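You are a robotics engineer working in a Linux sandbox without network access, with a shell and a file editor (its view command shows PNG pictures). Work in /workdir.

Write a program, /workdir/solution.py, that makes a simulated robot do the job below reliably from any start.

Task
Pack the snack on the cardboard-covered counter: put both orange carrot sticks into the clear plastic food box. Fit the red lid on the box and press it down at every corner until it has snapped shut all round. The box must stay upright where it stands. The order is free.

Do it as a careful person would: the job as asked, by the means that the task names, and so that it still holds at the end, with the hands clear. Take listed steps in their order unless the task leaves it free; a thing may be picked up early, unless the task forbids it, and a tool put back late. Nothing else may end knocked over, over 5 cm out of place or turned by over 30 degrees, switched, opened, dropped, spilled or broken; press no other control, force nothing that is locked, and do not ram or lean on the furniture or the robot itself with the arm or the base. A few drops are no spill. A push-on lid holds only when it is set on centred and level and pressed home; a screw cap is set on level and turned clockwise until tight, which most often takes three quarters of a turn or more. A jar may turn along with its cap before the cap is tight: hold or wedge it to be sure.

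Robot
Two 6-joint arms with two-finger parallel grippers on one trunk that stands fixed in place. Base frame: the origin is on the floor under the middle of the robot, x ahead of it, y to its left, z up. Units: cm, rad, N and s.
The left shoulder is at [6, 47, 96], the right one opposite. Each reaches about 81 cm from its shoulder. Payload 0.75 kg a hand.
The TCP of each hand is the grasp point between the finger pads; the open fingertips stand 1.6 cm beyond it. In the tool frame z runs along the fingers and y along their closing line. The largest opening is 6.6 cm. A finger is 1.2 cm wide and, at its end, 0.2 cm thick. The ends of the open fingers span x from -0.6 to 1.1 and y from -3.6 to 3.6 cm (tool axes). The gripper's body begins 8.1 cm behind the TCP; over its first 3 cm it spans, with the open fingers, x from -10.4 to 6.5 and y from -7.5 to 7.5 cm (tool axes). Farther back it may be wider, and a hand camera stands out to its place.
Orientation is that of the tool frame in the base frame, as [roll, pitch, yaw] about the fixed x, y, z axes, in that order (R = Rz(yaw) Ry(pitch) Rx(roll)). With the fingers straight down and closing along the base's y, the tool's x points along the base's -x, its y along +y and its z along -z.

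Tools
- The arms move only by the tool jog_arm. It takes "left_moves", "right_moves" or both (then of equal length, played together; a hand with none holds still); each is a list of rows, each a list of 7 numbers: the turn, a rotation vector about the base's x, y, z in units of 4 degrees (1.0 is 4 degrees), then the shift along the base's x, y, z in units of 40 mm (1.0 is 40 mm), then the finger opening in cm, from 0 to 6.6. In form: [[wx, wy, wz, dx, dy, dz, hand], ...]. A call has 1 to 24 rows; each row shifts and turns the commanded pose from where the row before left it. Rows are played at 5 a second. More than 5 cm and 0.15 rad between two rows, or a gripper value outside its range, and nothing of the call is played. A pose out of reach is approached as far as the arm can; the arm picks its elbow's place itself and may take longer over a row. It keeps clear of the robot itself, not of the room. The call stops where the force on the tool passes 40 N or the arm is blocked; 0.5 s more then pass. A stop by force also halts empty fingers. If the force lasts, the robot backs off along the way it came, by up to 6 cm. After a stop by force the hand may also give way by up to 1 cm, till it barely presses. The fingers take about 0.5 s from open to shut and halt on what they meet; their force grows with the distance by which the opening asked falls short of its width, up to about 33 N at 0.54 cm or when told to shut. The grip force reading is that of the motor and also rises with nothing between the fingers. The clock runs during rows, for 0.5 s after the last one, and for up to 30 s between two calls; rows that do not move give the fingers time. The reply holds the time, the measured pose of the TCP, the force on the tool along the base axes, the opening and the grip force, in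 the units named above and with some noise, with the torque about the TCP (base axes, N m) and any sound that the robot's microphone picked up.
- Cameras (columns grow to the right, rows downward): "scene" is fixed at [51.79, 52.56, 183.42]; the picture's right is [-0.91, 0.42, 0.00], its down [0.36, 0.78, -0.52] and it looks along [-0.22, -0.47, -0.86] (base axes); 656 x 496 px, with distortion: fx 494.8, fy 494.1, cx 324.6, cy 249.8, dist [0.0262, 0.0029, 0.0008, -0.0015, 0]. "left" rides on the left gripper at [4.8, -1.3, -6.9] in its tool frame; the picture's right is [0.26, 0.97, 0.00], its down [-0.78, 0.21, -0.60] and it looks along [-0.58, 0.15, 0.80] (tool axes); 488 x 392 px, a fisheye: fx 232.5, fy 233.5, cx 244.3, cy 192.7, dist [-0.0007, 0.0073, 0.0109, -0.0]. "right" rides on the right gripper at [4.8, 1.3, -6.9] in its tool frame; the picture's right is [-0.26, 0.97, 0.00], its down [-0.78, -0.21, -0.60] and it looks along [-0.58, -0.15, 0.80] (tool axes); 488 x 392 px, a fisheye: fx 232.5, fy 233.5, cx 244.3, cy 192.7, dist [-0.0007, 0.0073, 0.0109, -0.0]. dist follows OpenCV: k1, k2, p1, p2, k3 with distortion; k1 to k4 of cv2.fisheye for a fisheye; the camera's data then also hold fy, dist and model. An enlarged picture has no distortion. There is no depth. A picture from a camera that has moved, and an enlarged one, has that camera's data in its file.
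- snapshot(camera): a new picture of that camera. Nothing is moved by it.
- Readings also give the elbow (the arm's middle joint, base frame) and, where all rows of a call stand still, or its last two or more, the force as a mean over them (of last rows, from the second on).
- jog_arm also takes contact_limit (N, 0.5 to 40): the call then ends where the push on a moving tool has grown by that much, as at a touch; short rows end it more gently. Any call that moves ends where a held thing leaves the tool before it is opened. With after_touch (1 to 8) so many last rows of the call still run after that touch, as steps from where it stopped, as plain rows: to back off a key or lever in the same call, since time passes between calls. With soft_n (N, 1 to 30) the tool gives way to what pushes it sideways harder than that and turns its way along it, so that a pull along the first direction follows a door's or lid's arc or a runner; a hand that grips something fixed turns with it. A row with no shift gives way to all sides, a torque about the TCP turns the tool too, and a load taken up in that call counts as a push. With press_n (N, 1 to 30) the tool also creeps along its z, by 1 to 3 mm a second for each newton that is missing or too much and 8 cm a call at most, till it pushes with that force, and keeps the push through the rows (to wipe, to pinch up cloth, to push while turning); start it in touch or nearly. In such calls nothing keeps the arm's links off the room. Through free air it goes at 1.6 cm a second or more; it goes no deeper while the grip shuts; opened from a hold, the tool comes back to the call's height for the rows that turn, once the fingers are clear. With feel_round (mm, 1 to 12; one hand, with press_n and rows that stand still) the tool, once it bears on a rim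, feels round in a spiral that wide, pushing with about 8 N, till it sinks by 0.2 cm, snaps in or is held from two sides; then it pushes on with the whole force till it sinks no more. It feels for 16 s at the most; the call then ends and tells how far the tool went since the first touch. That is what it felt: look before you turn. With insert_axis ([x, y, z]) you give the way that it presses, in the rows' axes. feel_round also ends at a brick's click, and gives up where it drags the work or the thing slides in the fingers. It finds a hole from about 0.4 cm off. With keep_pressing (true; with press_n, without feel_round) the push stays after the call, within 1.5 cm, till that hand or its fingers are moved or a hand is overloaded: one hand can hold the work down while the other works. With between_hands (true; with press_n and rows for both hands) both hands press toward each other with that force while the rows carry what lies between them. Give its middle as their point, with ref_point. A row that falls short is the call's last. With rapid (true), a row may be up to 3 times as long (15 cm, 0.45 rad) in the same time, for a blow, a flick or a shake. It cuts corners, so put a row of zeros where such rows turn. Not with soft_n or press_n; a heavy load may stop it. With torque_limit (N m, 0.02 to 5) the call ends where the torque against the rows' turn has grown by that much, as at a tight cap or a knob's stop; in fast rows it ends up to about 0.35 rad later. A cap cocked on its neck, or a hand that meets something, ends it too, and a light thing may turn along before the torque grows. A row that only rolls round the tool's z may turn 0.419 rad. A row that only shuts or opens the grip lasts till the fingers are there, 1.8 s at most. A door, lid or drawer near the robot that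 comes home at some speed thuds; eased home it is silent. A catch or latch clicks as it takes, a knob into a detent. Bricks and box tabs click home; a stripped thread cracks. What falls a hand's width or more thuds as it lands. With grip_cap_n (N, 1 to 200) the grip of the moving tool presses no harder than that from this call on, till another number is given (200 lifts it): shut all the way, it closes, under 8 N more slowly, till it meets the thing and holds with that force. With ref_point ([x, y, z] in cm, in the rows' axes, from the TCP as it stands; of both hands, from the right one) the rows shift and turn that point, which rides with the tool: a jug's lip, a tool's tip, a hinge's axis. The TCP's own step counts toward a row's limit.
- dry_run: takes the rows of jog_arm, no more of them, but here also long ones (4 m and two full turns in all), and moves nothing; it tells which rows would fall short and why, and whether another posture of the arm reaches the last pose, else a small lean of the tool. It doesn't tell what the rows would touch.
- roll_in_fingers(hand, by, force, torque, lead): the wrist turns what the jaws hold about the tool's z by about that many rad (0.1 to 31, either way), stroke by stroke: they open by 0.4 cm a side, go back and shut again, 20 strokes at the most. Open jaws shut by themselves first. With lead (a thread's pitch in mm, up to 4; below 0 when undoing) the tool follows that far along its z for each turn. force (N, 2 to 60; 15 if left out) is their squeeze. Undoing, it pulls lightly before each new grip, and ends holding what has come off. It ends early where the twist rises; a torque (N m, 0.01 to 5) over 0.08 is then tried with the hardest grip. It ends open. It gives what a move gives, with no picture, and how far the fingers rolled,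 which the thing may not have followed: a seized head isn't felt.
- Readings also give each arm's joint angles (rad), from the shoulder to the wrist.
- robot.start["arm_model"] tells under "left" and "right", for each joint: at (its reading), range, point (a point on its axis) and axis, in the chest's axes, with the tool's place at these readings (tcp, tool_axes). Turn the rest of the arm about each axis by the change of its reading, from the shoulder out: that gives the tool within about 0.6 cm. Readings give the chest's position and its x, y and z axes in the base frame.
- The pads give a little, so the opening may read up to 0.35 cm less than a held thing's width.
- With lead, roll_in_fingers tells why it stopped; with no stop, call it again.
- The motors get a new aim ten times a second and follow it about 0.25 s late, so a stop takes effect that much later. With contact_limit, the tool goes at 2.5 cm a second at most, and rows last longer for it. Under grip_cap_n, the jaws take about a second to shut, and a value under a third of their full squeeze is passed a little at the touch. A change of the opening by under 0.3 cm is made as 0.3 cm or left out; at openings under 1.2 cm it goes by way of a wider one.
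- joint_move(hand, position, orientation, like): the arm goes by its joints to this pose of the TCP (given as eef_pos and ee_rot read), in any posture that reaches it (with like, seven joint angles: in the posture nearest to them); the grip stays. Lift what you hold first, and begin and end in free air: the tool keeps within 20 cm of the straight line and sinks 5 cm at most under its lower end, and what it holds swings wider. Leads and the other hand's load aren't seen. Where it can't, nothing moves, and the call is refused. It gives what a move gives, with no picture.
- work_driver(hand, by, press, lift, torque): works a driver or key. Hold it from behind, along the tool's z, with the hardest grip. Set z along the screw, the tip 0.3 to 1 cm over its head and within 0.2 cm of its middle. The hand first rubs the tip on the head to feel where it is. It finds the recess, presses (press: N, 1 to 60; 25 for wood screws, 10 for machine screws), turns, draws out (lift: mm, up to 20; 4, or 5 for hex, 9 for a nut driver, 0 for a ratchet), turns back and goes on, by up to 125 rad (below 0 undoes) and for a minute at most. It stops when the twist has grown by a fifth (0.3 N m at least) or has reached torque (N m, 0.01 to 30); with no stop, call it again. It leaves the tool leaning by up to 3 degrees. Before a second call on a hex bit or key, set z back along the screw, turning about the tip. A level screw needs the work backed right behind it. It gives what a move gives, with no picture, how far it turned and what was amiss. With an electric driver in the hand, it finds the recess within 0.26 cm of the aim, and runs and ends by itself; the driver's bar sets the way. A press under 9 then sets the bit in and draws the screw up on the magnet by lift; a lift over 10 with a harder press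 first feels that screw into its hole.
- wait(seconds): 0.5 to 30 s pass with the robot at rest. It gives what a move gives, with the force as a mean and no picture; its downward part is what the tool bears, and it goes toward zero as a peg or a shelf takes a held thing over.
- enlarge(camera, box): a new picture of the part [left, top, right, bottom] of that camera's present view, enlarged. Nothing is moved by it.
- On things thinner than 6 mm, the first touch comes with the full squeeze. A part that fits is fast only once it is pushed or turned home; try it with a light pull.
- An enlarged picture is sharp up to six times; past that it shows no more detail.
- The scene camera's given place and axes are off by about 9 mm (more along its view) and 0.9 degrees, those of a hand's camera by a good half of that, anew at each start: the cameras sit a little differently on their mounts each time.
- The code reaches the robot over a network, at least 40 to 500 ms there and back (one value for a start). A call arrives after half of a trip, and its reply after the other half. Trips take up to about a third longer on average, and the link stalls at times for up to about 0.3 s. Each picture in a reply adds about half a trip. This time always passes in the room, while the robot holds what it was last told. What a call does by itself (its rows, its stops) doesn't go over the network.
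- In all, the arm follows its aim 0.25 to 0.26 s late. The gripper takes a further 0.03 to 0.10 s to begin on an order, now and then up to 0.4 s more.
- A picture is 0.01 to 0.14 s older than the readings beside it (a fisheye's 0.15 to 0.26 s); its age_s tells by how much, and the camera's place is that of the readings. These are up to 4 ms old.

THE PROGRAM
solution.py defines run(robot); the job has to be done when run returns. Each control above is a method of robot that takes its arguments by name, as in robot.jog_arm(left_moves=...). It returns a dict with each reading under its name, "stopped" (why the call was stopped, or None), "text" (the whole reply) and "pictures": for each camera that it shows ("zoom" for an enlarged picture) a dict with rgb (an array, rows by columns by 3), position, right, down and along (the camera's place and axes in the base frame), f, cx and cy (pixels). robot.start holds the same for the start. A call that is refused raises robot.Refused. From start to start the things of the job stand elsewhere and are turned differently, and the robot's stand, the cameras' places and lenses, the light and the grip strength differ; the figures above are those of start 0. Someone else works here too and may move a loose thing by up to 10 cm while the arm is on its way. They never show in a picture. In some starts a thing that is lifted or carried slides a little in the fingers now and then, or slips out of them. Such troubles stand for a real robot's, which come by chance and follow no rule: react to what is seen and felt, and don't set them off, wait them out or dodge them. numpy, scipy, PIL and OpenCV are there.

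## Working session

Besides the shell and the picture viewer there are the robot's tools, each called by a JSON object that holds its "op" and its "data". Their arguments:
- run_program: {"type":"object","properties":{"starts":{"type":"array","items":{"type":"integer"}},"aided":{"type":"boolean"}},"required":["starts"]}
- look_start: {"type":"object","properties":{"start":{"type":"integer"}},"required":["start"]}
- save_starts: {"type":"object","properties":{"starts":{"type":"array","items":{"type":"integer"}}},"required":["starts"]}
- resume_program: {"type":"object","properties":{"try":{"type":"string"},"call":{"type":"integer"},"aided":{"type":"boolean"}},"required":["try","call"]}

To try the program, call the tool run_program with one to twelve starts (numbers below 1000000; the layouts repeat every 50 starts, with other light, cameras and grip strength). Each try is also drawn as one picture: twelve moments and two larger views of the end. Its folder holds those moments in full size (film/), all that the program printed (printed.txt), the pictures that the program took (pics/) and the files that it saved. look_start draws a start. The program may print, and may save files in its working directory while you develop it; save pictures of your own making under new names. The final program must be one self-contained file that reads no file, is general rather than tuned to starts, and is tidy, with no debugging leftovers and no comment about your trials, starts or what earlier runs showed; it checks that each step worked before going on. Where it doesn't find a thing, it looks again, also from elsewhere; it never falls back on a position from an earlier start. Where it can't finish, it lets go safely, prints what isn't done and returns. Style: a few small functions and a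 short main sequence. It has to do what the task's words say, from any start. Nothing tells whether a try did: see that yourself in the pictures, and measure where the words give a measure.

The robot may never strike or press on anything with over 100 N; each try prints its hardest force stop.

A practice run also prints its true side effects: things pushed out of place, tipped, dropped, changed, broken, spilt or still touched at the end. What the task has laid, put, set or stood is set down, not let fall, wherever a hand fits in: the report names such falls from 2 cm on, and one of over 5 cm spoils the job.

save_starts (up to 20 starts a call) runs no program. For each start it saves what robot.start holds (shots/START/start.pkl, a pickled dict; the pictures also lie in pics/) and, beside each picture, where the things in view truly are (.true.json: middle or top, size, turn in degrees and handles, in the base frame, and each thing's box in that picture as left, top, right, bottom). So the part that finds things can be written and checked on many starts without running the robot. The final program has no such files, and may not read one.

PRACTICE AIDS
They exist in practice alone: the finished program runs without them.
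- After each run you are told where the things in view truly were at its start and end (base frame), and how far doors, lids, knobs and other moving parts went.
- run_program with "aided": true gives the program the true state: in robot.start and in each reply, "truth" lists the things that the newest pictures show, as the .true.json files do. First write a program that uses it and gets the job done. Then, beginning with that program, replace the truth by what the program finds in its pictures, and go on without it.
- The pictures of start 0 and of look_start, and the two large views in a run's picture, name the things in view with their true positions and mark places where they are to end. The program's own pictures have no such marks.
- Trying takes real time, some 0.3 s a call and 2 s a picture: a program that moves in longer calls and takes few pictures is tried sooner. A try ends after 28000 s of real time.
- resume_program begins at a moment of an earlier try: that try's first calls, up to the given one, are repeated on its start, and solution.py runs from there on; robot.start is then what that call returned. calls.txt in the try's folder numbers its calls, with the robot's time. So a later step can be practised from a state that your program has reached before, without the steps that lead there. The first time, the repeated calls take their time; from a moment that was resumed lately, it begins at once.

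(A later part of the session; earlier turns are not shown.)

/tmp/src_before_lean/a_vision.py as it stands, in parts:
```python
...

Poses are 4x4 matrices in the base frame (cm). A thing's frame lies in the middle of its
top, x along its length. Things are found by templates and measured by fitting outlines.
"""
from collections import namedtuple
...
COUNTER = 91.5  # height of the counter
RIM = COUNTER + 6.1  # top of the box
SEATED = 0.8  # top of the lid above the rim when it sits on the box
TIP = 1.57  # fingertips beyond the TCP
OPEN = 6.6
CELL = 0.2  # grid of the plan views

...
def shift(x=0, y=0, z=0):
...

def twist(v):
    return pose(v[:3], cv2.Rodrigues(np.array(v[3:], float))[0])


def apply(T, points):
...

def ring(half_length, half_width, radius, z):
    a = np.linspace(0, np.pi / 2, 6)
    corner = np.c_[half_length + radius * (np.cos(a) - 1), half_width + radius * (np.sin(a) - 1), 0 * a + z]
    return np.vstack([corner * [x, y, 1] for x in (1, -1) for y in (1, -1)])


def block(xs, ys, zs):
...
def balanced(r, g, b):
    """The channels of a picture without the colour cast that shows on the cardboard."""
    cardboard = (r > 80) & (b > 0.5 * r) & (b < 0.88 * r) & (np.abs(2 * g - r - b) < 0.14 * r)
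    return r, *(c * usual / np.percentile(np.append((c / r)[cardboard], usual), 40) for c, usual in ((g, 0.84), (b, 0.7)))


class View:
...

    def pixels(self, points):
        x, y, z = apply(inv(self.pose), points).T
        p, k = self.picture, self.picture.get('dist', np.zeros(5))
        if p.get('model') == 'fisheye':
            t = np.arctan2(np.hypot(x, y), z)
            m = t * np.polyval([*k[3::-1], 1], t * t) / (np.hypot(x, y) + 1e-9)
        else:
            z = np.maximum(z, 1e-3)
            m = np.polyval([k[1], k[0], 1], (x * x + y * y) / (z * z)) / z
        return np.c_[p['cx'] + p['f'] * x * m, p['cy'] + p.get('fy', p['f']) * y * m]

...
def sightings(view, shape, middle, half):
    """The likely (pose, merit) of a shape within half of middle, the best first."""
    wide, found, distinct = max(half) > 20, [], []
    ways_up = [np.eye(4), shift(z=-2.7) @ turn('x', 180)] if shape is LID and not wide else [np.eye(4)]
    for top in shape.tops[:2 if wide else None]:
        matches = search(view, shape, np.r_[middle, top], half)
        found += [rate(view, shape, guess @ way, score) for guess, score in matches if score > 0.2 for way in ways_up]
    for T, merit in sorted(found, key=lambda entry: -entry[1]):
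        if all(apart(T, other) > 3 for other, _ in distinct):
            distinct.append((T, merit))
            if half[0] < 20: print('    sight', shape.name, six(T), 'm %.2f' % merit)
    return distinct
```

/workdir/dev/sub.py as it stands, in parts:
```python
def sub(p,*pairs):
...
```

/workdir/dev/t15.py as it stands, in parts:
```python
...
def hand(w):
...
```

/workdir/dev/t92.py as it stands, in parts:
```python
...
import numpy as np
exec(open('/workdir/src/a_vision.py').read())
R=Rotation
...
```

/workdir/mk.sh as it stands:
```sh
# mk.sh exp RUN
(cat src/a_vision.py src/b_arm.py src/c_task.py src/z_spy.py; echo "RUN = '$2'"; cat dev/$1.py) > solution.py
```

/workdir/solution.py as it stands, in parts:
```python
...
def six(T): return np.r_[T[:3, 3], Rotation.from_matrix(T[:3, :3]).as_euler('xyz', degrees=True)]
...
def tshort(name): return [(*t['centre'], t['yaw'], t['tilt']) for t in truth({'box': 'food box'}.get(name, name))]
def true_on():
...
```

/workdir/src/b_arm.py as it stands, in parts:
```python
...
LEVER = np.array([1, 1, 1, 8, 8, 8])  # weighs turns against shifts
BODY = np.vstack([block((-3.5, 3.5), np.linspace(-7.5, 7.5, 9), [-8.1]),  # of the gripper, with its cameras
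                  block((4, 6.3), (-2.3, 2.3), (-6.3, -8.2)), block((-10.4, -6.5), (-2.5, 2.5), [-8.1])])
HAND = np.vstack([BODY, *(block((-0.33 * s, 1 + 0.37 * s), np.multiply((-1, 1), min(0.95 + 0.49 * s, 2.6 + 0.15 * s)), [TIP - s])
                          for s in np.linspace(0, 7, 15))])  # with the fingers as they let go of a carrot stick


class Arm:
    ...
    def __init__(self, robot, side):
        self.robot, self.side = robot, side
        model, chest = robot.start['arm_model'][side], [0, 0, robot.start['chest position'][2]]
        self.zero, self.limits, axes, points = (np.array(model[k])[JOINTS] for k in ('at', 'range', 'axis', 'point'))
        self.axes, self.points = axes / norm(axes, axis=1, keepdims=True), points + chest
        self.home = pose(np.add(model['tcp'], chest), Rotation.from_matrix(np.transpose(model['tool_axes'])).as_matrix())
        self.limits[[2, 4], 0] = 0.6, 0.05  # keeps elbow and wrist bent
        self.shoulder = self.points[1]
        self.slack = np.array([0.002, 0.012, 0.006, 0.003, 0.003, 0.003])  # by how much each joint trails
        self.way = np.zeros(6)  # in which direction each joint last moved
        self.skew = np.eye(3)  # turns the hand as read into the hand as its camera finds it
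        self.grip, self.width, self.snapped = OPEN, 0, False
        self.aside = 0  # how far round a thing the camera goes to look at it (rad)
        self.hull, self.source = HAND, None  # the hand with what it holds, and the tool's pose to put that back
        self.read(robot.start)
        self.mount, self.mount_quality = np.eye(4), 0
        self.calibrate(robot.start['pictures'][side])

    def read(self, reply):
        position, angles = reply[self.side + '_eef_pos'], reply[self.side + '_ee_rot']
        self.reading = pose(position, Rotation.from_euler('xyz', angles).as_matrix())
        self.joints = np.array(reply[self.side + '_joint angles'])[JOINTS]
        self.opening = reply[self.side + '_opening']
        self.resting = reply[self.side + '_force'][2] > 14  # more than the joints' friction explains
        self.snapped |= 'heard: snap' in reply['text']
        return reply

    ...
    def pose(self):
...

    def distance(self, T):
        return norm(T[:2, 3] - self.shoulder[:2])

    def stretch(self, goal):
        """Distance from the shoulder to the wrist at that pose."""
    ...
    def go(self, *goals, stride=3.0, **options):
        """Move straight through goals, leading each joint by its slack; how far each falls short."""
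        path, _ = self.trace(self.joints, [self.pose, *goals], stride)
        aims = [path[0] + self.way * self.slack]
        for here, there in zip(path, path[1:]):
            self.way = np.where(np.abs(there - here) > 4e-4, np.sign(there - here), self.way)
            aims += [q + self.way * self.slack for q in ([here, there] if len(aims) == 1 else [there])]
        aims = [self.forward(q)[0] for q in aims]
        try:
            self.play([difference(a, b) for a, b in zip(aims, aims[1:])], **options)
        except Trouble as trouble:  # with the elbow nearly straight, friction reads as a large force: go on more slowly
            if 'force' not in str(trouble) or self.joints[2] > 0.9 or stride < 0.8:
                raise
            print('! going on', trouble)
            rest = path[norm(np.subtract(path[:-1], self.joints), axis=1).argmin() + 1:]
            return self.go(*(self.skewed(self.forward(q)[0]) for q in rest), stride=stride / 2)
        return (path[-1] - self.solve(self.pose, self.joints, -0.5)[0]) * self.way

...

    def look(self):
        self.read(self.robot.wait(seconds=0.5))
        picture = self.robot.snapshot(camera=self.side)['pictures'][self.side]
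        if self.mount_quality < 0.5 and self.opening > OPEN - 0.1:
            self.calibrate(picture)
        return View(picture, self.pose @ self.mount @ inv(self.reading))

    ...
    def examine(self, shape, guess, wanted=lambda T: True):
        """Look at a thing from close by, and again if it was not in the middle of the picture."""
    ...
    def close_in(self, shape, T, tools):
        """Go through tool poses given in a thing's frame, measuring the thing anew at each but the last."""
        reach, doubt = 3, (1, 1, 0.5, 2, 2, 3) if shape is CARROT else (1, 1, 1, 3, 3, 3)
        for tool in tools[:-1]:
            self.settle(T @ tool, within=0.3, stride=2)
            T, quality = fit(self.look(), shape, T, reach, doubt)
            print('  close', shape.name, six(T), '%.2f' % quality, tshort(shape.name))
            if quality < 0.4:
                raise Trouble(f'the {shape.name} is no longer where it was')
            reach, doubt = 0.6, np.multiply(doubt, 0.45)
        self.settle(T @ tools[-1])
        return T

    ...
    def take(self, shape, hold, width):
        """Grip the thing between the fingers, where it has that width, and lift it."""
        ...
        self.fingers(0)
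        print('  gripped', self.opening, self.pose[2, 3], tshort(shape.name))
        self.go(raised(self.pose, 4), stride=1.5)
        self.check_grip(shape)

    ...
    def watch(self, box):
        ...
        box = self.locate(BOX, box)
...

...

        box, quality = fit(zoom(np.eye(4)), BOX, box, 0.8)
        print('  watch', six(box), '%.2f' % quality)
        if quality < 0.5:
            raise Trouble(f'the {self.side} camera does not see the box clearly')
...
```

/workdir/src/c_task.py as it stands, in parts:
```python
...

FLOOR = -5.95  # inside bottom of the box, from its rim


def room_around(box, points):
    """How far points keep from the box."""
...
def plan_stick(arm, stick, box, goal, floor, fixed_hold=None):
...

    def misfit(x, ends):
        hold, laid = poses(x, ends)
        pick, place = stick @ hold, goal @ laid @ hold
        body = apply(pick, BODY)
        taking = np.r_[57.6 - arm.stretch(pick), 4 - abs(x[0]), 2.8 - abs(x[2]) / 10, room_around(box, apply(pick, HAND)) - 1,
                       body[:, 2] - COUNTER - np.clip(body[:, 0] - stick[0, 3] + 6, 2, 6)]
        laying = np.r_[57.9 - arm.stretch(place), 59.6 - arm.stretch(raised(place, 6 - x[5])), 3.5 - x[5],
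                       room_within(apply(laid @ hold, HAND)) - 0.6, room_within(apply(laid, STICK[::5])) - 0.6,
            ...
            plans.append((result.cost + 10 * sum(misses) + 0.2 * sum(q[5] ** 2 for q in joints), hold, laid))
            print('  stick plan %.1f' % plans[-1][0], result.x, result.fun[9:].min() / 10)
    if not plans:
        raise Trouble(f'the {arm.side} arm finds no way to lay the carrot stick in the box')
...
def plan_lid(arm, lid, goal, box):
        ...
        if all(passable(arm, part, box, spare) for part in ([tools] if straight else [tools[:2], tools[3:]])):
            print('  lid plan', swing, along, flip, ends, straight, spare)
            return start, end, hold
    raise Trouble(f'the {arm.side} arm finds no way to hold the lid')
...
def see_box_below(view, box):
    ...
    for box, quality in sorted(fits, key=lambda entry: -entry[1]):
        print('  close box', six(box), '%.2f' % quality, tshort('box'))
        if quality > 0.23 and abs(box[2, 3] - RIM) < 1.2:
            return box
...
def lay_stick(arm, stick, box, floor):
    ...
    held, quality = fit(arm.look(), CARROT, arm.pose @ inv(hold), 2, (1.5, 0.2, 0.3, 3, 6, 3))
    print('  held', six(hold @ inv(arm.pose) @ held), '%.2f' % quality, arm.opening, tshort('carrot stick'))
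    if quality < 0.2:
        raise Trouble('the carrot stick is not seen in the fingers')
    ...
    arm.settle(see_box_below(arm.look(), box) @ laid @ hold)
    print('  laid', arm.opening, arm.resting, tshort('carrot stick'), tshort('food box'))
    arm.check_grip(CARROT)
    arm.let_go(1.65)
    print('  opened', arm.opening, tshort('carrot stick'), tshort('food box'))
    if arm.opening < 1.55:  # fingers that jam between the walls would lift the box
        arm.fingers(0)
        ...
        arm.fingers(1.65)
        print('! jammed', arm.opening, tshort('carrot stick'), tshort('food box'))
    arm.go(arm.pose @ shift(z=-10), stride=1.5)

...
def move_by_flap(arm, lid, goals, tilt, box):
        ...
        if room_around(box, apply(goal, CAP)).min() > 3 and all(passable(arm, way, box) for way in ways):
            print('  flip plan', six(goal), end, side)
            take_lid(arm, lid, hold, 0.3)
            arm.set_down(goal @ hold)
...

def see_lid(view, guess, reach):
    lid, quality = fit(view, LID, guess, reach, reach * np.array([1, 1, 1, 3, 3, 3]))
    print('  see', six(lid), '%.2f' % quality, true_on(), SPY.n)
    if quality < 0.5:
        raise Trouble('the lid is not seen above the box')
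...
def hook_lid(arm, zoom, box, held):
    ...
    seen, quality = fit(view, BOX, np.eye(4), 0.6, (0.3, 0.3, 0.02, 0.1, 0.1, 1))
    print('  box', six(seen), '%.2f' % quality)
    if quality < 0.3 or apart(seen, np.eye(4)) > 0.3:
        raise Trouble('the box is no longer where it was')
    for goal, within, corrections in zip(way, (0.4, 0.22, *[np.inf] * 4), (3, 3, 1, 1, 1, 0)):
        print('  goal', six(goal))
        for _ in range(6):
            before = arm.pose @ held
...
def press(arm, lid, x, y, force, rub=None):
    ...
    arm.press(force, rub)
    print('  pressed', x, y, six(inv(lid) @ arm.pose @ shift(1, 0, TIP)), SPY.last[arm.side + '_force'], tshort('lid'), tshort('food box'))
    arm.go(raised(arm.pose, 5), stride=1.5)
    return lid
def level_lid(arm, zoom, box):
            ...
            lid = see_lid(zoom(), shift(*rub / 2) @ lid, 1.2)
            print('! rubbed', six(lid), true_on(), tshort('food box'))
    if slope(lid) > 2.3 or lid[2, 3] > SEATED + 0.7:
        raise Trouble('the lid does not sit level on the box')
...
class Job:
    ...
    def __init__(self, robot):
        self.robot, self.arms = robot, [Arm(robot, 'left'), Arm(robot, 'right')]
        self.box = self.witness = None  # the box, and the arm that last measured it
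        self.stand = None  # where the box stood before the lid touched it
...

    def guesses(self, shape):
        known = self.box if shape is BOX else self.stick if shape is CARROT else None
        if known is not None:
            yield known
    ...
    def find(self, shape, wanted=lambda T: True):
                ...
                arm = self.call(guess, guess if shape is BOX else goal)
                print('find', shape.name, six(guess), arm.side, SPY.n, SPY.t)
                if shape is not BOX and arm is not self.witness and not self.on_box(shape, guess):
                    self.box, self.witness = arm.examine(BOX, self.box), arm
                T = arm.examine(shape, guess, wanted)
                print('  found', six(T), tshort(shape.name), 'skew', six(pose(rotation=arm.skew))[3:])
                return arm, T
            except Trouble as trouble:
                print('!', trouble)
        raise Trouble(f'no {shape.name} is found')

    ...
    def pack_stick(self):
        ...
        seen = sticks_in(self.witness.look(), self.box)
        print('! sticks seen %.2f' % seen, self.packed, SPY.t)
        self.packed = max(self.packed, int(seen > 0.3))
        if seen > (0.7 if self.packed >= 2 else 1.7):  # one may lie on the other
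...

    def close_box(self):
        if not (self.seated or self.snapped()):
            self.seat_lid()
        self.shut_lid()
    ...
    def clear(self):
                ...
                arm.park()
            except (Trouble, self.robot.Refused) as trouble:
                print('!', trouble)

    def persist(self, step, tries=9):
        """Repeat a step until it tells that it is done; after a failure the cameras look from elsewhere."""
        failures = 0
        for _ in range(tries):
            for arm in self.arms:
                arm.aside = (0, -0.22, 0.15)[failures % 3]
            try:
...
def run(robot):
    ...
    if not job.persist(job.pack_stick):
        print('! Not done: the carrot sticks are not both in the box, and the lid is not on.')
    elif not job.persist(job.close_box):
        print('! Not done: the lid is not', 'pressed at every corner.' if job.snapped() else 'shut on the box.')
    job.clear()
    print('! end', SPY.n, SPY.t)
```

```bash
cd /workdir && mkdir -p debug_src && cp src/*.py debug_src/ && cp solution.py debug_src/solution_debug.py && cd dev && python3 - <<'E'
import re
from sub import sub
sub('a_vision.py',
("""            if half[0] < 20: print('    sight', shape.name, six(T), 'm %.2f' % merit)
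""",""),
('''Poses are 4x4 matrices in the base frame (cm). A thing's frame lies in the middle of its
top, x along its length. Things are found by templates and measured by fitting outlines.
''','''The fixed camera tells roughly where things are; the hands' cameras measure them by fitting
their outlines. One hand hooks the lid over the rim while the other hand's camera watches.
A step that fails is tried again after the hands have set down what they hold.

Poses are 4x4 matrices in the base frame (cm). A thing's frame lies in the middle of its
top, x along its length.
'''),
("""OPEN = 6.6
""","""OPEN = 6.6  # largest opening of the fingers
"""),
("""RIM = COUNTER + 6.1  # top of the box
""","""RIM = COUNTER + 6.1  # top of the box
FLOOR = -5.95  # inside bottom of the box, from its rim
"""),
("""def twist(v):
""","""def twist(v):
    \"\"\"The pose for a shift and a rotation vector.\"\"\"
"""),
("""def ring(half_length, half_width, radius, z):
    a = np.linspace(0, np.pi / 2, 6)
    corner = np.c_[half_length + radius * (np.cos(a) - 1), half_width + radius * (np.sin(a) - 1), 0 * a + z]
""","""def ring(half_length, half_width, radius, z):
    \"\"\"Points on a rounded rectangle at height z.\"\"\"
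    a = np.linspace(0, np.pi / 2, 6)
    corner = np.c_[half_length + radius * (np.cos(a) - 1), half_width + radius * (np.sin(a) - 1), np.full(6, z)]
"""),
("""    return r, *(c * usual / np.percentile(np.append((c / r)[cardboard], usual), 40) for c, usual in ((g, 0.84), (b, 0.7)))
""","""    return r, *(c * usual / np.percentile(np.append((c / r)[cardboard], usual), 40)
                for c, usual in ((g, 0.84), (b, 0.7)))
"""),
("""    def pixels(self, points):
""","""    def pixels(self, points):
        \"\"\"Where points show in the picture.\"\"\"
"""),
)
sub('b_arm.py',
("""BODY = np.vstack([block((-3.5, 3.5), np.linspace(-7.5, 7.5, 9), [-8.1]),  # of the gripper, with its cameras
                  block((4, 6.3), (-2.3, 2.3), (-6.3, -8.2)), block((-10.4, -6.5), (-2.5, 2.5), [-8.1])])
HAND = np.vstack([BODY, *(block((-0.33 * s, 1 + 0.37 * s), np.multiply((-1, 1), min(0.95 + 0.49 * s, 2.6 + 0.15 * s)), [TIP - s])
                          for s in np.linspace(0, 7, 15))])  # with the fingers as they let go of a carrot stick
""","""

def finger_section(depth):
    \"\"\"The corners of both fingers at that depth behind their tips, as they let go of a carrot stick.\"\"\"
    half = min(0.95 + 0.49 * depth, 2.6 + 0.15 * depth)
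    return block((-0.33 * depth, 1 + 0.37 * depth), (-half, half), [TIP - depth])


BODY = np.vstack([block((-3.5, 3.5), np.linspace(-7.5, 7.5, 9), [-8.1]),  # of the gripper, with its camera
                  block((4, 6.3), (-2.3, 2.3), (-6.3, -8.2)), block((-10.4, -6.5), (-2.5, 2.5), [-8.1])])
HAND = np.vstack([BODY, *map(finger_section, np.linspace(0, 7, 15))])
"""),
("""        self.home = pose(np.add(model['tcp'], chest), Rotation.from_matrix(np.transpose(model['tool_axes'])).as_matrix())
""","""        tool_axes = Rotation.from_matrix(np.transpose(model['tool_axes'])).as_matrix()
        self.home = pose(np.add(model['tcp'], chest), tool_axes)
"""),
("""        except Trouble as trouble:  # with the elbow nearly straight, friction reads as a large force: go on more slowly
            if 'force' not in str(trouble) or self.joints[2] > 0.9 or stride < 0.8:
                raise
            print('! going on', trouble)
""","""        except Trouble as trouble:
            if 'force' not in str(trouble) or self.joints[2] > 0.9 or stride < 0.8:
                raise
            # With the elbow nearly straight, the joints' friction reads as a large force: go on more slowly.
"""),
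("""            print('  close', shape.name, six(T), '%.2f' % quality, tshort(shape.name))
""",""),
("""        print('  gripped', self.opening, self.pose[2, 3], tshort(shape.name))
""",""),
("""        print('  watch', six(box), '%.2f' % quality)
""",""),
("""    def read(self, reply):
""","""    def read(self, reply):
        \"\"\"Take over the readings of a reply.\"\"\"
"""),
("""    def distance(self, T):
""","""    def distance(self, T):
        \"\"\"Distance from the shoulder, seen from above.\"\"\"
"""),
("""    def look(self):
""","""    def look(self):
        \"\"\"A picture from the hand's camera, once the arm is at rest.\"\"\"
"""),
)
sub('c_task.py',
("""
FLOOR = -5.95  # inside bottom of the box, from its rim

""",""),
("""        taking = np.r_[57.6 - arm.stretch(pick), 4 - abs(x[0]), 2.8 - abs(x[2]) / 10, room_around(box, apply(pick, HAND)) - 1,
""","""        taking = np.r_[57.6 - arm.stretch(pick), 4 - abs(x[0]), 2.8 - abs(x[2]) / 10,
                       room_around(box, apply(pick, HAND)) - 1,
"""),
("""    def misfit(x, ends):
""","""    def misfit(x, ends):
        \"\"\"How far x is from the plain way, and by how much it lacks reach or room.\"\"\"
"""),
("""            print('  stick plan %.1f' % plans[-1][0], result.x, result.fun[9:].min() / 10)
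""",""),
("""            print('  lid plan', swing, along, flip, ends, straight, spare)
""",""),
("""        print('  close box', six(box), '%.2f' % quality, tshort('box'))
""",""),
("""    print('  held', six(hold @ inv(arm.pose) @ held), '%.2f' % quality, arm.opening, tshort('carrot stick'))
""",""),
("""    print('  laid', arm.opening, arm.resting, tshort('carrot stick'), tshort('food box'))
""",""),
("""    print('  opened', arm.opening, tshort('carrot stick'), tshort('food box'))
""",""),
("""        print('! jammed', arm.opening, tshort('carrot stick'), tshort('food box'))
""",""),
("""            print('  flip plan', six(goal), end, side)
""",""),
("""    print('  see', six(lid), '%.2f' % quality, true_on(), SPY.n)
""",""),
("""    print('  box', six(seen), '%.2f' % quality)
""",""),
("""        print('  goal', six(goal))
""",""),
("""    print('  pressed', x, y, six(inv(lid) @ arm.pose @ shift(1, 0, TIP)), SPY.last[arm.side + '_force'], tshort('lid'), tshort('food box'))
""",""),
("""            print('! rubbed', six(lid), true_on(), tshort('food box'))
""",""),
("""                print('find', shape.name, six(guess), arm.side, SPY.n, SPY.t)
""",""),
("""                T = arm.examine(shape, guess, wanted)
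                print('  found', six(T), tshort(shape.name), 'skew', six(pose(rotation=arm.skew))[3:])
                return arm, T
            except Trouble as trouble:
                print('!', trouble)
""","""                return arm, arm.examine(shape, guess, wanted)
            except Trouble as trouble:
                print(f'Looking further, as {trouble}.')
"""),
("""        print('! sticks seen %.2f' % seen, self.packed, SPY.t)
""",""),
("""            except (Trouble, self.robot.Refused) as trouble:
                print('!', trouble)
""","""            except self.failures as trouble:
                print(f'The {arm.side} hand is not yet clear: {trouble}.')
"""),
("""            except (Trouble, self.robot.Refused) as trouble:
                print('!', trouble, SPY.n, SPY.t)
                failures += 1
""","""            except self.failures as trouble:
                print(f'A step has failed: {trouble}.')
                failed += 1
"""),
("""        failures = 0
""","""        failed = 0
"""),
("[failures % 3]","[failed % 3]"),
("""        self.box = self.witness = None  # the box""","""        self.failures = Trouble, robot.Refused, ValueError, cv2.error  # the last two: a fit with nothing in view
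        self.box = self.witness = None  # the box"""),
("print('! Not done: the carrot","print('Not done: the carrot"),
("print('! Not done: the lid","print('Not done: the lid"),
("""    print('! end', SPY.n, SPY.t)
""",""),
("""def see_lid(view, guess, reach):
""","""def see_lid(view, guess, reach):
    \"\"\"Measure the lid in a picture from the watching hand.\"\"\"
"""),
("""    def guesses(self, shape):
""","""    def guesses(self, shape):
        \"\"\"Where a thing may be: where it was last measured, then where the overviews show it.\"\"\"
"""),
("""    def close_box(self):
""","""    def close_box(self):
        \"\"\"Set the lid on, unless it sits there already, and press it shut.\"\"\"
"""),
)
E
cd .. && cat src/a_vision.py src/b_arm.py src/c_task.py > solution.py && grep -n "print\|SPY\|six(\|tshort" solution.py; awk 'length>120{print FILENAME": "FNR": "length}' solution.py; python3 -m pyflakes solution.py 2>&1 | head; python3 -m pycodestyle --max-line-length=120 solution.py 2>&1 | head; wc -l solution.py; sed -n '/^# -* plans/,+6p' solution.py
```

```text
920:                print(f'Looking further, as {trouble}.')
1008:                print(f'The {arm.side} hand is not yet clear: {trouble}.')
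1020:                print(f'A step has failed: {trouble}.')
1029:        print('Not done: the carrot sticks are not both in the box, and the lid is not on.')
1031:        print('Not done: the lid is not', 'pressed at every corner.' if job.snapped() else 'shut on the box.')
python3.13: No module named pyflakes
python3.13: No module named pycodestyle
1032 solution.py
# ---------------------------------------------------------------- plans

def room_around(box, points):
    """How far points keep from the box."""
    p = apply(inv(box), points)
    return np.maximum(outside(p, *BOX.size), p[:, 2])
```

```bash
cd /workdir && sed -i "s#t=time.time(); S.run(F); o=open('out.txt').read().*#t=time.time(); S.run(F); print(F.shut, time.time()-t)#" dev/fake.py && python3 dev/fake.py 0 | tail; python3 dev/fake.py 3 | tail; cp solution.py final_v1.py
```

```text
2 3.11191463470459
2 5.0611443519592285
```

{"op": "run_program", "data": {"starts": [301,305,309,315,318,321,324,328,331,336], "aided": false}}

```text
start 301: the program ran to its end; ended at 401 s after 230 calls; force stops 0; side effects: none; picture: runs/055_start301/film.png
truly, at the start (base frame, cm): carrot stick middle [46.5, 24.6, 92.0], turned -7.0 degrees; food box middle [41.2, -4.4, 94.5], turned -169.0 degrees; carrot stick middle [39.8, 17.6, 92.0], turned 127.0 degrees; lid middle [36.0, -27.0, 93.3], turned -90.0 degrees; battery pack middle [56.9, 1.0, 94.1], turned -90.0 degrees; right door hinge middle [61.8, 16.0, 93.8], slid to -0.0 (shut 0.0, open 0.8)
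truly, at the end (base frame, cm): carrot stick middle [42.4, -7.4, 92.4], turned -167.0 degrees; food box middle [41.4, -5.0, 94.5], turned -170.0 degrees; carrot stick middle [41.5, -6.1, 92.4], turned -166.0 degrees; countertop sample middle [43.0, -68.5, 94.5], turned -90.0 degrees; countertop sample middle [43.0, -68.6, 92.5], turned -92.0 degrees
truly, parts that move: right door hinge slides from 0 (shut) to 8 (open) mm: -0 at the start, -0 to -0 on the way, -0 at the end; cordless driver trigger slides from 0 (shut) to 8 (open) mm: -0 at the start, -0 to -0 on the way, -0 at the end; driver bit turns from 0 (shut) to 360 (open) degrees: -0 at the start, -0 to -0 on the way, -0 at the end; outer right hinge screw slides from 0 (shut) to 12 (open) mm: 0 at the start, 0 to 0 on the way, 0 at the end; inner right hinge screw slides from 0 (shut) to 12 (open) mm: 0 at the start, 0 to 0 on the way, 0 at the end; left door hinge slides from 0 (shut) to 8 (open) mm: -0 at the start, -0 to -0 on the way, -0 at the end; inner left hinge screw slides from 0 (shut) to 12 (open) mm: 0 at the start, 0 to 0 on the way, 0 at the end; outer left hinge screw slides from 0 (shut) to 12 (open) mm: 0 at the start, 0 to 0 on the way, 0 at the end

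start 305: the program ran to its end; ended at 396 s after 217 calls; force stops 0; side effects: none; picture: runs/055_start305/film.png
truly, at the start (base frame, cm): carrot stick middle [35.7, 13.2, 92.0], turned 36.0 degrees; food box middle [45.4, -2.3, 94.5], turned 67.0 degrees; carrot stick middle [35.5, 18.6, 92.0], turned -1.0 degrees; lid middle [36.0, -22.0, 93.3], turned -90.0 degrees; battery pack middle [56.9, 6.0, 94.1], turned -90.0 degrees; right door hinge middle [61.8, 21.0, 93.8], slid to -0.0 (shut 0.0, open 0.8)
truly, at the end (base frame, cm): carrot stick middle [46.0, -2.2, 92.4], turned -113.0 degrees; food box middle [44.1, -0.5, 94.5], turned 72.0 degrees; carrot stick middle [44.9, -1.3, 92.5], turned 65.0 degrees; countertop sample middle [43.0, -63.5, 94.5], turned -90.0 degrees; countertop sample middle [42.9, -63.6, 92.5], turned -93.0 degrees; countertop sample middle [43.1, -76.1, 94.5], turned -90.0 degrees; countertop sample middle [43.0, -76.2, 92.5], turned -87.0 degrees
truly, parts that move: right door hinge slides from 0 (shut) to 8 (open) mm: -0 at the start, -0 to -0 on the way, -0 at the end; outer left hinge screw slides from 0 (shut) to 12 (open) mm: 0 at the start, 0 to 0 on the way, 0 at the end; cordless driver trigger slides from 0 (shut) to 8 (open) mm: -0 at the start, -0 to -0 on the way, -0 at the end; driver bit turns from 0 (shut) to 360 (open) degrees: -0 at the start, -0 to -0 on the way, -0 at the end; outer right hinge screw slides from 0 (shut) to 12 (open) mm: 0 at the start, 0 to 0 on the way, 0 at the end; inner right hinge screw slides from 0 (shut) to 12 (open) mm: 0 at the start, 0 to 0 on the way, 0 at the end; inner left hinge screw slides from 0 (shut) to 12 (open) mm: 0 at the start,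 0 to 0 on the way, 0 at the end; distance meter clear button slides from 0 (shut) to 3 (open) mm: -0 at the start, -0 to -0 on the way, -0 at the end

start 309: the program ran to its end; ended at 378 s after 226 calls; force stops 0; side effects: none; picture: runs/055_start309/film.png
truly, at the start (base frame, cm): carrot stick middle [45.3, 17.6, 92.0], turned -89.0 degrees; food box middle [37.8, 2.3, 94.5], turned 20.0 degrees; carrot stick middle [36.6, 16.6, 92.0], turned -153.0 degrees; lid middle [36.0, -22.0, 93.3], turned -90.0 degrees; outer right hinge screw middle [59.7, 18.6, 94.6], slid to 0.0 (shut 0.0, open 1.2); inner right hinge screw middle [59.7, 23.4, 94.6], slid to 0.0 (shut 0.0, open 1.2); battery pack middle [56.9, 6.0, 94.1], turned -90.0 degrees; right door hinge middle [61.8, 21.0, 93.8], slid to -0.0 (shut 0.0, open 0.8); inner left hinge screw middle [59.7, 44.6, 94.6], slid to 0.0 (shut 0.0, open 1.2)
truly, at the end (base frame, cm): carrot stick middle [38.9, 1.7, 92.4], turned 15.0 degrees; food box middle [38.6, 1.5, 94.5], turned 19.0 degrees; carrot stick middle [39.1, 1.8, 93.5], turned -163.0 degrees; countertop sample middle [43.0, -63.5, 94.5], turned -90.0 degrees; countertop sample middle [42.9, -63.6, 92.5], turned -93.0 degrees; countertop sample middle [43.1, -76.1, 94.5], turned -90.0 degrees; countertop sample middle [43.0, -76.2, 92.5], turned -87.0 degrees
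truly, parts that move: outer right hinge screw slides from 0 (shut) to 12 (open) mm: 0 at the start, 0 to 0 on the way, 0 at the end; inner right hinge screw slides from 0 (shut) to 12 (open) mm: 0 at the start, 0 to 0 on the way, 0 at the end; right door hinge slides from 0 (shut) to 8 (open) mm: -0 at the start, -0 to -0 on the way, -0 at the end; inner left hinge screw slides from 0 (shut) to 12 (open) mm: 0 at the start, 0 to 0 on the way, 0 at the end; cordless driver trigger slides from 0 (shut) to 8 (open) mm: -0 at the start, -0 to -0 on the way, -0 at the end; driver bit turns from 0 (shut) to 360 (open) degrees: -0 at the start, -0 to -0 on the way, -0 at the end; left door hinge slides from 0 (shut) to 8 (open) mm: -0 at the start, -0 to -0 on the way, -0 at the end; outer left hinge screw slides from 0 (shut) to 12 (open) mm: 0 at the start, 0 to 0 on the way, 0 at the end

start 315: the program ran to its end; ended at 345 s after 216 calls; force stops 0; side effects: none; picture: runs/055_start315/film.png
truly, at the start (base frame, cm): carrot stick middle [26.7, 19.7, 92.0], turned 76.0 degrees; food box middle [42.1, 1.2, 94.5], turned 85.0 degrees; carrot stick middle [43.7, 18.6, 92.0], turned 54.0 degrees; countertop sample middle [38.0, -63.5, 94.5], turned -90.0 degrees; countertop sample middle [38.0, -63.6, 92.5], turned -92.0 degrees; lid middle [31.0, -22.0, 93.3], turned -90.0 degrees; battery pack middle [51.9, 6.0, 94.1], turned -90.0 degrees; outer right hinge screw middle [54.7, 18.6, 94.6], slid to 0.0 (shut 0.0, open 1.2); countertop sample middle [38.1, -76.1, 94.5], turned -90.0 degrees; inner right hinge screw middle [54.7, 23.4, 94.6], slid to 0.0 (shut 0.0, open 1.2); countertop sample middle [38.1, -76.2, 92.5], turned -87.0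 degrees; right door hinge middle [56.8, 21.0, 93.8], slid to -0.0 (shut 0.0, open 0.8); quartz offcut middle [62.0, -54.0, 92.5], turned -87.0 degrees; quartz offcut middle [62.0, -30.0, 92.5], turned -93.0 degrees; cordless driver trigger middle [63.1, 3.2, 94.1], slid to -0.0 (shut 0.0, open 0.8)
truly, at the end (base frame, cm): carrot stick middle [39.9, 1.9, 92.5], turned 86.0 degrees; food box middle [41.3, 1.7, 94.5], turned 85.0 degrees; carrot stick middle [41.7, 2.1, 92.4], turned -94.0 degrees; countertop sample middle [38.0, -63.5, 94.5], turned -90.0 degrees; countertop sample middle [38.0, -63.6, 92.5], turned -92.0 degrees; countertop sample middle [38.1, -76.1, 94.5], turned -90.0 degrees; countertop sample middle [38.1, -76.2, 92.5], turned -87.0 degrees
truly, parts that move: outer right hinge screw slides from 0 (shut) to 12 (open) mm: 0 at the start, 0 to 0 on the way, 0 at the end; inner right hinge screw slides from 0 (shut) to 12 (open) mm: 0 at the start, 0 to 0 on the way, 0 at the end; right door hinge slides from 0 (shut) to 8 (open) mm: -0 at the start, -0 to -0 on the way, -0 at the end; cordless driver trigger slides from 0 (shut) to 8 (open) mm: -0 at the start, -0 to -0 on the way, -0 at the end; driver bit turns from 0 (shut) to 360 (open) degrees: -0 at the start, -0 to -0 on the way, -0 at the end; inner left hinge screw slides from 0 (shut) to 12 (open) mm: 0 at the start, 0 to 0 on the way, 0 at the end; left door hinge slides from 0 (shut) to 8 (open) mm: -0 at the start, -0 to -0 on the way, -0 at the end; outer left hinge screw slides from 0 (shut) to 12 (open) mm: 0 at the start, 0 to 0 on the way, 0 at the end

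start 318: the program ran to its end; ended at 336 s after 220 calls; force stops 0; side effects: none; picture: runs/055_start318/film.png
truly, at the start (base frame, cm): carrot stick middle [40.5, 29.0, 92.0], turned -76.0 degrees; food box middle [33.5, -3.0, 94.5], turned 139.0 degrees; carrot stick middle [44.8, 18.3, 92.0], turned 168.0 degrees; lid middle [31.0, -22.0, 93.3], turned -90.0 degrees; battery pack middle [51.9, 6.0, 94.1], turned -90.0 degrees; outer right hinge screw middle [54.7, 18.6, 94.6], slid to 0.0 (shut 0.0, open 1.2); inner right hinge screw middle [54.7, 23.4, 94.6], slid to 0.0 (shut 0.0, open 1.2); right door hinge middle [56.8, 21.0, 93.8], slid to -0.0 (shut 0.0, open 0.8); cordless driver trigger middle [63.1, 3.2, 94.1], slid to -0.0 (shut 0.0, open 0.8); cordless driver middle [62.2, 4.2, 94.1], turned -90.0 degrees
truly, at the end (base frame, cm): carrot stick middle [32.5, -3.0, 92.4], turned -43.0 degrees; food box middle [33.1, -2.9, 94.5], turned 134.0 degrees; carrot stick middle [32.5, -3.0, 93.5], turned 135.0 degrees; countertop sample middle [38.0, -63.5, 94.5], turned -90.0 degrees; countertop sample middle [37.9, -63.6, 92.5], turned -93.0 degrees; countertop sample middle [38.1, -76.1, 94.5], turned -90.0 degrees; countertop sample middle [38.0, -76.2, 92.5], turned -87.0 degrees
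truly, parts that move: outer right hinge screw slides from 0 (shut) to 12 (open) mm: 0 at the start, 0 to 0 on the way, 0 at the end; inner right hinge screw slides from 0 (shut) to 12 (open) mm: 0 at the start, 0 to 0 on the way, 0 at the end; right door hinge slides from 0 (shut) to 8 (open) mm: -0 at the start, -0 to -0 on the way, -0 at the end; cordless driver trigger slides from 0 (shut) to 8 (open) mm: -0 at the start, -0 to -0 on the way, -0 at the end; left door hinge slides from 0 (shut) to 8 (open) mm: -0 at the start, -0 to -0 on the way, -0 at the end; driver bit turns from 0 (shut) to 360 (open) degrees: -0 at the start, -0 to -0 on the way, -0 at the end; inner left hinge screw slides from 0 (shut) to 12 (open) mm: 0 at the start, 0 to 0 on the way, 0 at the end; outer left hinge screw slides from 0 (shut) to 12 (open) mm: 0 at the start, 0 to 0 on the way, 0 at the end

start 321: the program ran to its end; ended at 389 s after 219 calls; force stops 0; side effects: none; picture: runs/055_start321/film.png
truly, at the start (base frame, cm): carrot stick middle [44.9, 22.3, 92.0], turned -129.0 degrees; food box middle [39.2, 2.8, 94.5], turned -27.0 degrees; carrot stick middle [36.8, 17.0, 92.0], turned -79.0 degrees; lid middle [36.0, -22.0, 93.3], turned -90.0 degrees; battery pack middle [56.9, 6.0, 94.1], turned -90.0 degrees; right door hinge middle [61.8, 21.0, 93.8], slid to -0.0 (shut 0.0, open 0.8)
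truly, at the end (base frame, cm): carrot stick middle [40.3, 1.2, 92.4], turned 153.0 degrees; food box middle [40.1, 1.2, 94.5], turned -28.0 degrees; carrot stick middle [40.5, 1.1, 93.5], turned -27.0 degrees; countertop sample middle [43.0, -63.5, 94.5], turned -90.0 degrees; countertop sample middle [43.0, -63.6, 92.5], turned -92.0 degrees; countertop sample middle [43.1, -76.1, 94.5], turned -90.0 degrees
truly, parts that move: right door hinge slides from 0 (shut) to 8 (open) mm: -0 at the start, -0 to -0 on the way, -0 at the end; cordless driver trigger slides from 0 (shut) to 8 (open) mm: -0 at the start, -0 to -0 on the way, -0 at the end; outer right hinge screw slides from 0 (shut) to 12 (open) mm: 0 at the start, 0 to 0 on the way, 0 at the end; inner right hinge screw slides from 0 (shut) to 12 (open) mm: 0 at the start, 0 to 0 on the way, 0 at the end; driver bit turns from 0 (shut) to 360 (open) degrees: -0 at the start, -0 to -0 on the way, -0 at the end; inner left hinge screw slides from 0 (shut) to 12 (open) mm: 0 at the start, 0 to 0 on the way, 0 at the end; left door hinge slides from 0 (shut) to 8 (open) mm: -0 at the start, -0 to -0 on the way, -0 at the end; outer left hinge screw slides from 0 (shut) to 12 (open) mm: 0 at the start, 0 to 0 on the way, 0 at the end

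start 324: the program ran to its end; ended at 326 s after 207 calls; force stops 0; side effects: none; picture: runs/055_start324/film.png
truly, at the start (base frame, cm): carrot stick middle [35.0, 24.3, 92.0], turned -121.0 degrees; food box middle [33.1, 7.5, 94.5], turned -32.0 degrees; carrot stick middle [27.5, 21.9, 92.0], turned 86.0 degrees; countertop sample middle [38.0, -58.5, 94.5], turned -90.0 degrees; countertop sample middle [38.0, -58.6, 92.5], turned -92.0 degrees; countertop sample middle [38.1, -71.1, 94.5], turned -90.0 degrees; battery pack middle [51.9, 11.0, 94.1], turned -90.0 degrees; outer right hinge screw middle [54.7, 23.6, 94.6], slid to 0.0 (shut 0.0, open 1.2); countertop sample middle [38.1, -71.2, 92.5], turned -87.0 degrees; inner right hinge screw middle [54.7, 28.4, 94.6], slid to 0.0 (shut 0.0, open 1.2); right door hinge middle [56.8, 26.0, 93.8], slid to -0.0 (shut 0.0, open 0.8); lid middle [31.0, -17.0, 93.3], turned -90.0 degrees; quartz offcut middle [62.0, -49.0, 92.5], turned -87.0 degrees; countertop sample middle [38.1, -83.3, 94.5], turned -92.0 degrees; cordless driver trigger middle [63.1, 8.2, 94.1], slid to -0.0 (shut 0.0, open 0.8); countertop sample middle [38.0, -83.2, 92.5], turned -90.0 degrees
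truly, at the end (base frame, cm): carrot stick middle [33.0, 6.2, 92.4], turned -32.0 degrees; food box middle [32.3, 6.7, 94.5], turned -32.0 degrees; carrot stick middle [32.5, 6.5, 93.5], turned 149.0 degrees; countertop sample middle [38.0, -58.5, 94.5], turned -90.0 degrees; countertop sample middle [38.0, -58.6, 92.5], turned -92.0 degrees; countertop sample middle [38.1, -71.1, 94.5], turned -90.0 degrees; countertop sample middle [38.1, -71.2, 92.5], turned -87.0 degrees; inner right hinge screw middle [54.7, 28.4, 94.6], slid to 0.0 (shut 0.0, open 1.2)
truly, parts that move: outer right hinge screw slides from 0 (shut) to 12 (open) mm: 0 at the start, 0 to 0 on the way, 0 at the end; inner right hinge screw slides from 0 (shut) to 12 (open) mm: 0 at the start, 0 to 0 on the way, 0 at the end; right door hinge slides from 0 (shut) to 8 (open) mm: -0 at the start, -0 to -0 on the way, -0 at the end; cordless driver trigger slides from 0 (shut) to 8 (open) mm: -0 at the start, -0 to -0 on the way, -0 at the end; driver bit turns from 0 (shut) to 360 (open) degrees: -0 at the start, -0 to -0 on the way, -0 at the end; driver direction switch turns from 0 (shut) to 50 (open) degrees: 0 at the start, 0 to 0 on the way, 0 at the end; inner left hinge screw slides from 0 (shut) to 12 (open) mm: 0 at the start, 0 to 0 on the way, 0 at the end; left door hinge slides from 0 (shut) to 8 (open) mm: -0 at the start, -0 to -0 on the way, -0 at the end

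start 328: the program ran to its end; ended at 475 s after 255 calls; force stops 0; side effects: none; picture: runs/055_start328/film.png
truly, at the start (base frame, cm): carrot stick middle [40.0, 36.6, 92.0], turned -159.0 degrees; food box middle [37.1, 0.8, 94.5], turned -167.0 degrees; carrot stick middle [30.0, 31.4, 92.0], turned -75.0 degrees; countertop sample middle [38.0, -58.5, 94.5], turned -90.0 degrees; countertop sample middle [38.0, -58.6, 92.5], turned -92.0 degrees; inner right hinge screw middle [54.7, 28.4, 94.6], slid to 0.0 (shut 0.0, open 1.2); outer right hinge screw middle [54.7, 23.6, 94.6], slid to 0.0 (shut 0.0, open 1.2); countertop sample middle [38.1, -71.1, 94.5], turned -90.0 degrees; right door hinge middle [56.8, 26.0, 93.8], slid to -0.0 (shut 0.0, open 0.8); countertop sample middle [38.1, -71.2, 92.5], turned -87.0 degrees; battery pack middle [51.9, 11.0, 94.1], turned -90.0 degrees; lid middle [31.0, -17.0, 93.3], turned -90.0 degrees; inner left hinge screw middle [54.7, 49.6, 94.6], slid to 0.0 (shut 0.0, open 1.2); quartz offcut middle [62.0, -49.0, 92.5], turned -87.0 degrees; left door hinge middle [56.8, 52.0, 93.8], slid to -0.0 (shut 0.0, open 0.8); hinged cabinet door middle [64.0, 39.0, 92.4], turned -90.0 degrees
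truly, at the end (base frame, cm): carrot stick middle [37.8, -1.0, 92.5], turned -168.0 degrees; food box middle [37.9, -0.3, 94.5], turned -167.0 degrees; carrot stick middle [37.6, 0.5, 92.4], turned 12.0 degrees; countertop sample middle [38.0, -58.5, 94.5], turned -90.0 degrees; countertop sample middle [38.0, -58.6, 92.5], turned -92.0 degrees; countertop sample middle [38.1, -71.1, 94.5], turned -90.0 degrees; countertop sample middle [38.1, -71.2, 92.5], turned -87.0 degrees; inner left hinge screw middle [54.7, 49.6, 94.6], slid to 0.0 (shut 0.0, open 1.2); left door hinge middle [56.8, 52.0, 93.8], slid to -0.0 (shut 0.0, open 0.8)
truly, parts that move: inner right hinge screw slides from 0 (shut) to 12 (open) mm: 0 at the start, 0 to 0 on the way, 0 at the end; outer right hinge screw slides from 0 (shut) to 12 (open) mm: 0 at the start, 0 to 0 on the way, 0 at the end; right door hinge slides from 0 (shut) to 8 (open) mm: -0 at the start, -0 to -0 on the way, -0 at the end; inner left hinge screw slides from 0 (shut) to 12 (open) mm: 0 at the start, 0 to 0 on the way, 0 at the end; left door hinge slides from 0 (shut) to 8 (open) mm: -0 at the start, -0 to -0 on the way, -0 at the end; cordless driver trigger slides from 0 (shut) to 8 (open) mm: -0 at the start, -0 to -0 on the way, -0 at the end; driver bit turns from 0 (shut) to 360 (open) degrees: -0 at the start, -0 to -0 on the way, -0 at the end; outer left hinge screw slides from 0 (shut) to 12 (open) mm: 0 at the start, 0 to 0 on the way, 0 at the end
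A step has failed: the box is no longer where it was.

start 331: the program ran to its end; ended at 391 s after 220 calls; force stops 0; side effects: none; picture: runs/055_start331/film.png
truly, at the start (base frame, cm): carrot stick middle [42.6, 37.4, 92.0], turned -114.0 degrees; food box middle [38.6, 2.1, 94.5], turned -9.0 degrees; carrot stick middle [37.2, 28.3, 92.0], turned -15.0 degrees; countertop sample middle [43.0, -58.5, 94.5], turned -90.0 degrees; countertop sample middle [43.0, -58.6, 92.5], turned -92.0 degrees; countertop sample middle [43.1, -71.1, 94.5], turned -90.0 degrees; countertop sample middle [43.1, -71.2, 92.5], turned -87.0 degrees; lid middle [36.0, -17.0, 93.3], turned -90.0 degrees; battery pack middle [56.9, 11.0, 94.1], turned -90.0 degrees; outer right hinge screw middle [59.7, 23.6, 94.6], slid to 0.0 (shut 0.0, open 1.2); inner right hinge screw middle [59.7, 28.4, 94.6], slid to 0.0 (shut 0.0, open 1.2); right door hinge middle [61.8, 26.0, 93.8], slid to -0.0 (shut 0.0, open 0.8); quartz offcut middle [67.0, -49.0, 92.5], turned -87.0 degrees; countertop sample middle [43.1, -83.3, 94.5], turned -92.0 degrees; countertop sample middle [43.0, -83.2, 92.5], turned -90.0 degrees
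truly, at the end (base frame, cm): carrot stick middle [39.8, 1.6, 93.6], turned 169.0 degrees; food box middle [39.4, 1.3, 94.5], turned -11.0 degrees; carrot stick middle [39.2, 1.6, 92.5], turned -11.0 degrees; countertop sample middle [43.0, -58.5, 94.5], turned -90.0 degrees; countertop sample middle [43.0, -58.6, 92.5], turned -92.0 degrees; countertop sample middle [43.1, -71.1, 94.5], turned -90.0 degrees; countertop sample middle [43.1, -71.2, 92.5], turned -87.0 degrees
truly, parts that move: outer right hinge screw slides from 0 (shut) to 12 (open) mm: 0 at the start, 0 to 0 on the way, 0 at the end; inner right hinge screw slides from 0 (shut) to 12 (open) mm: 0 at the start, 0 to 0 on the way, 0 at the end; right door hinge slides from 0 (shut) to 8 (open) mm: -0 at the start, -0 to -0 on the way, -0 at the end; inner left hinge screw slides from 0 (shut) to 12 (open) mm: 0 at the start, 0 to 0 on the way, 0 at the end; cordless driver trigger slides from 0 (shut) to 8 (open) mm: -0 at the start, -0 to -0 on the way, -0 at the end; driver bit turns from 0 (shut) to 360 (open) degrees: -0 at the start, -0 to -0 on the way, -0 at the end; outer left hinge screw slides from 0 (shut) to 12 (open) mm: 0 at the start, 0 to 0 on the way, 0 at the end; left door hinge slides from 0 (shut) to 8 (open) mm: -0 at the start, -0 to -0 on the way, -0 at the end

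start 336: the program ran to its end; ended at 411 s after 218 calls; force stops 0; side effects: none; picture: runs/055_start336/film.png
truly, at the start (base frame, cm): carrot stick middle [37.4, 27.9, 92.0], turned 71.0 degrees; food box middle [40.8, -2.9, 94.5], turned -49.0 degrees; carrot stick middle [35.5, 12.6, 92.0], turned -17.0 degrees; lid middle [36.0, -22.0, 93.3], turned -90.0 degrees; battery pack middle [56.9, 6.0, 94.1], turned -90.0 degrees; outer right hinge screw middle [59.7, 18.6, 94.6], slid to 0.0 (shut 0.0, open 1.2); inner right hinge screw middle [59.7, 23.4, 94.6], slid to 0.0 (shut 0.0, open 1.2); right door hinge middle [61.8, 21.0, 93.8], slid to -0.0 (shut 0.0, open 0.8)
truly, at the end (base frame, cm): carrot stick middle [40.4, -2.5, 93.5], turned 129.0 degrees; food box middle [40.5, -2.7, 94.5], turned -51.0 degrees; carrot stick middle [40.7, -3.1, 92.4], turned -51.0 degrees; countertop sample middle [43.0, -63.5, 94.5], turned -90.0 degrees; countertop sample middle [43.0, -63.6, 92.5], turned -92.0 degrees; countertop sample middle [43.1, -76.1, 94.5], turned -90.0 degrees; countertop sample middle [43.1, -76.2, 92.5], turned -87.0 degrees
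truly, parts that move: outer right hinge screw slides from 0 (shut) to 12 (open) mm: 0 at the start, 0 to 0 on the way, 0 at the end; inner right hinge screw slides from 0 (shut) to 12 (open) mm: 0 at the start, 0 to 0 on the way, 0 at the end; right door hinge slides from 0 (shut) to 8 (open) mm: -0 at the start, -0 to -0 on the way, -0 at the end; cordless driver trigger slides from 0 (shut) to 8 (open) mm: -0 at the start, -0 to -0 on the way, -0 at the end; driver bit turns from 0 (shut) to 360 (open) degrees: -0 at the start, -0 to -0 on the way, -0 at the end; driver direction switch turns from 0 (shut) to 50 (open) degrees: 0 at the start, 0 to 0 on the way, 0 at the end; inner left hinge screw slides from 0 (shut) to 12 (open) mm: 0 at the start, 0 to 0 on the way, 0 at the end; left door hinge slides from 0 (shut) to 8 (open) mm: -0 at the start, -0 to -0 on the way, -0 at the end
```

```bash
cd /workdir && ls runs/055_start301 runs/055_start301/film; grep -c -i "snap\b" runs/055_*/calls.txt; sed -n '170,176p' runs/055_start301/calls.txt | cut -c1-200; cat runs/055_start328/printed.txt; ls runs/055_start328/pics | head -40
```

```text
runs/055_start301:
calls.txt
film
film.png
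pics
printed.txt
solution.py

runs/055_start301/film:
00_0s.png
01_22s.png
02_39s.png
03_61s.png
04_93s.png
05_117s.png
06_141s.png
07_181s.png
08_218s.png
09_278s.png
10_326s.png
11_401s.png
runs/055_start301/calls.txt:0
runs/055_start305/calls.txt:0
runs/055_start309/calls.txt:0
runs/055_start315/calls.txt:0
runs/055_start318/calls.txt:0
runs/055_start321/calls.txt:0
runs/055_start324/calls.txt:0
runs/055_start328/calls.txt:0
runs/055_start331/calls.txt:0
runs/055_start336/calls.txt:0
170 310.1 s jog_arm
171 311.3 s wait
172 311.5 s snapshot
173 313.5 s jog_arm
174 314.6 s jog_arm
175 317.3 s jog_arm
176 320.0 s jog_arm
A step has failed: the box is no longer where it was.
000_left.json
000_left.png
000_right.json
000_right.png
000_scene.json
000_scene.png
003_scene.json
003_scene.png
007_left.json
007_left.png
010_left.json
010_left.png
012_scene.json
012_scene.png
015_left.json
015_left.png
021_left.json
021_left.png
024_left.json
024_left.png
036_left.json
036_left.png
039_left.json
039_left.png
044_left.json
044_left.png
054_left.json
054_left.png
057_left.json
057_left.png
059_scene.json
059_scene.png
062_left.json
062_left.png
068_left.json
068_left.png
072_left.json
072_left.png
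087_left.json
087_left.png
```

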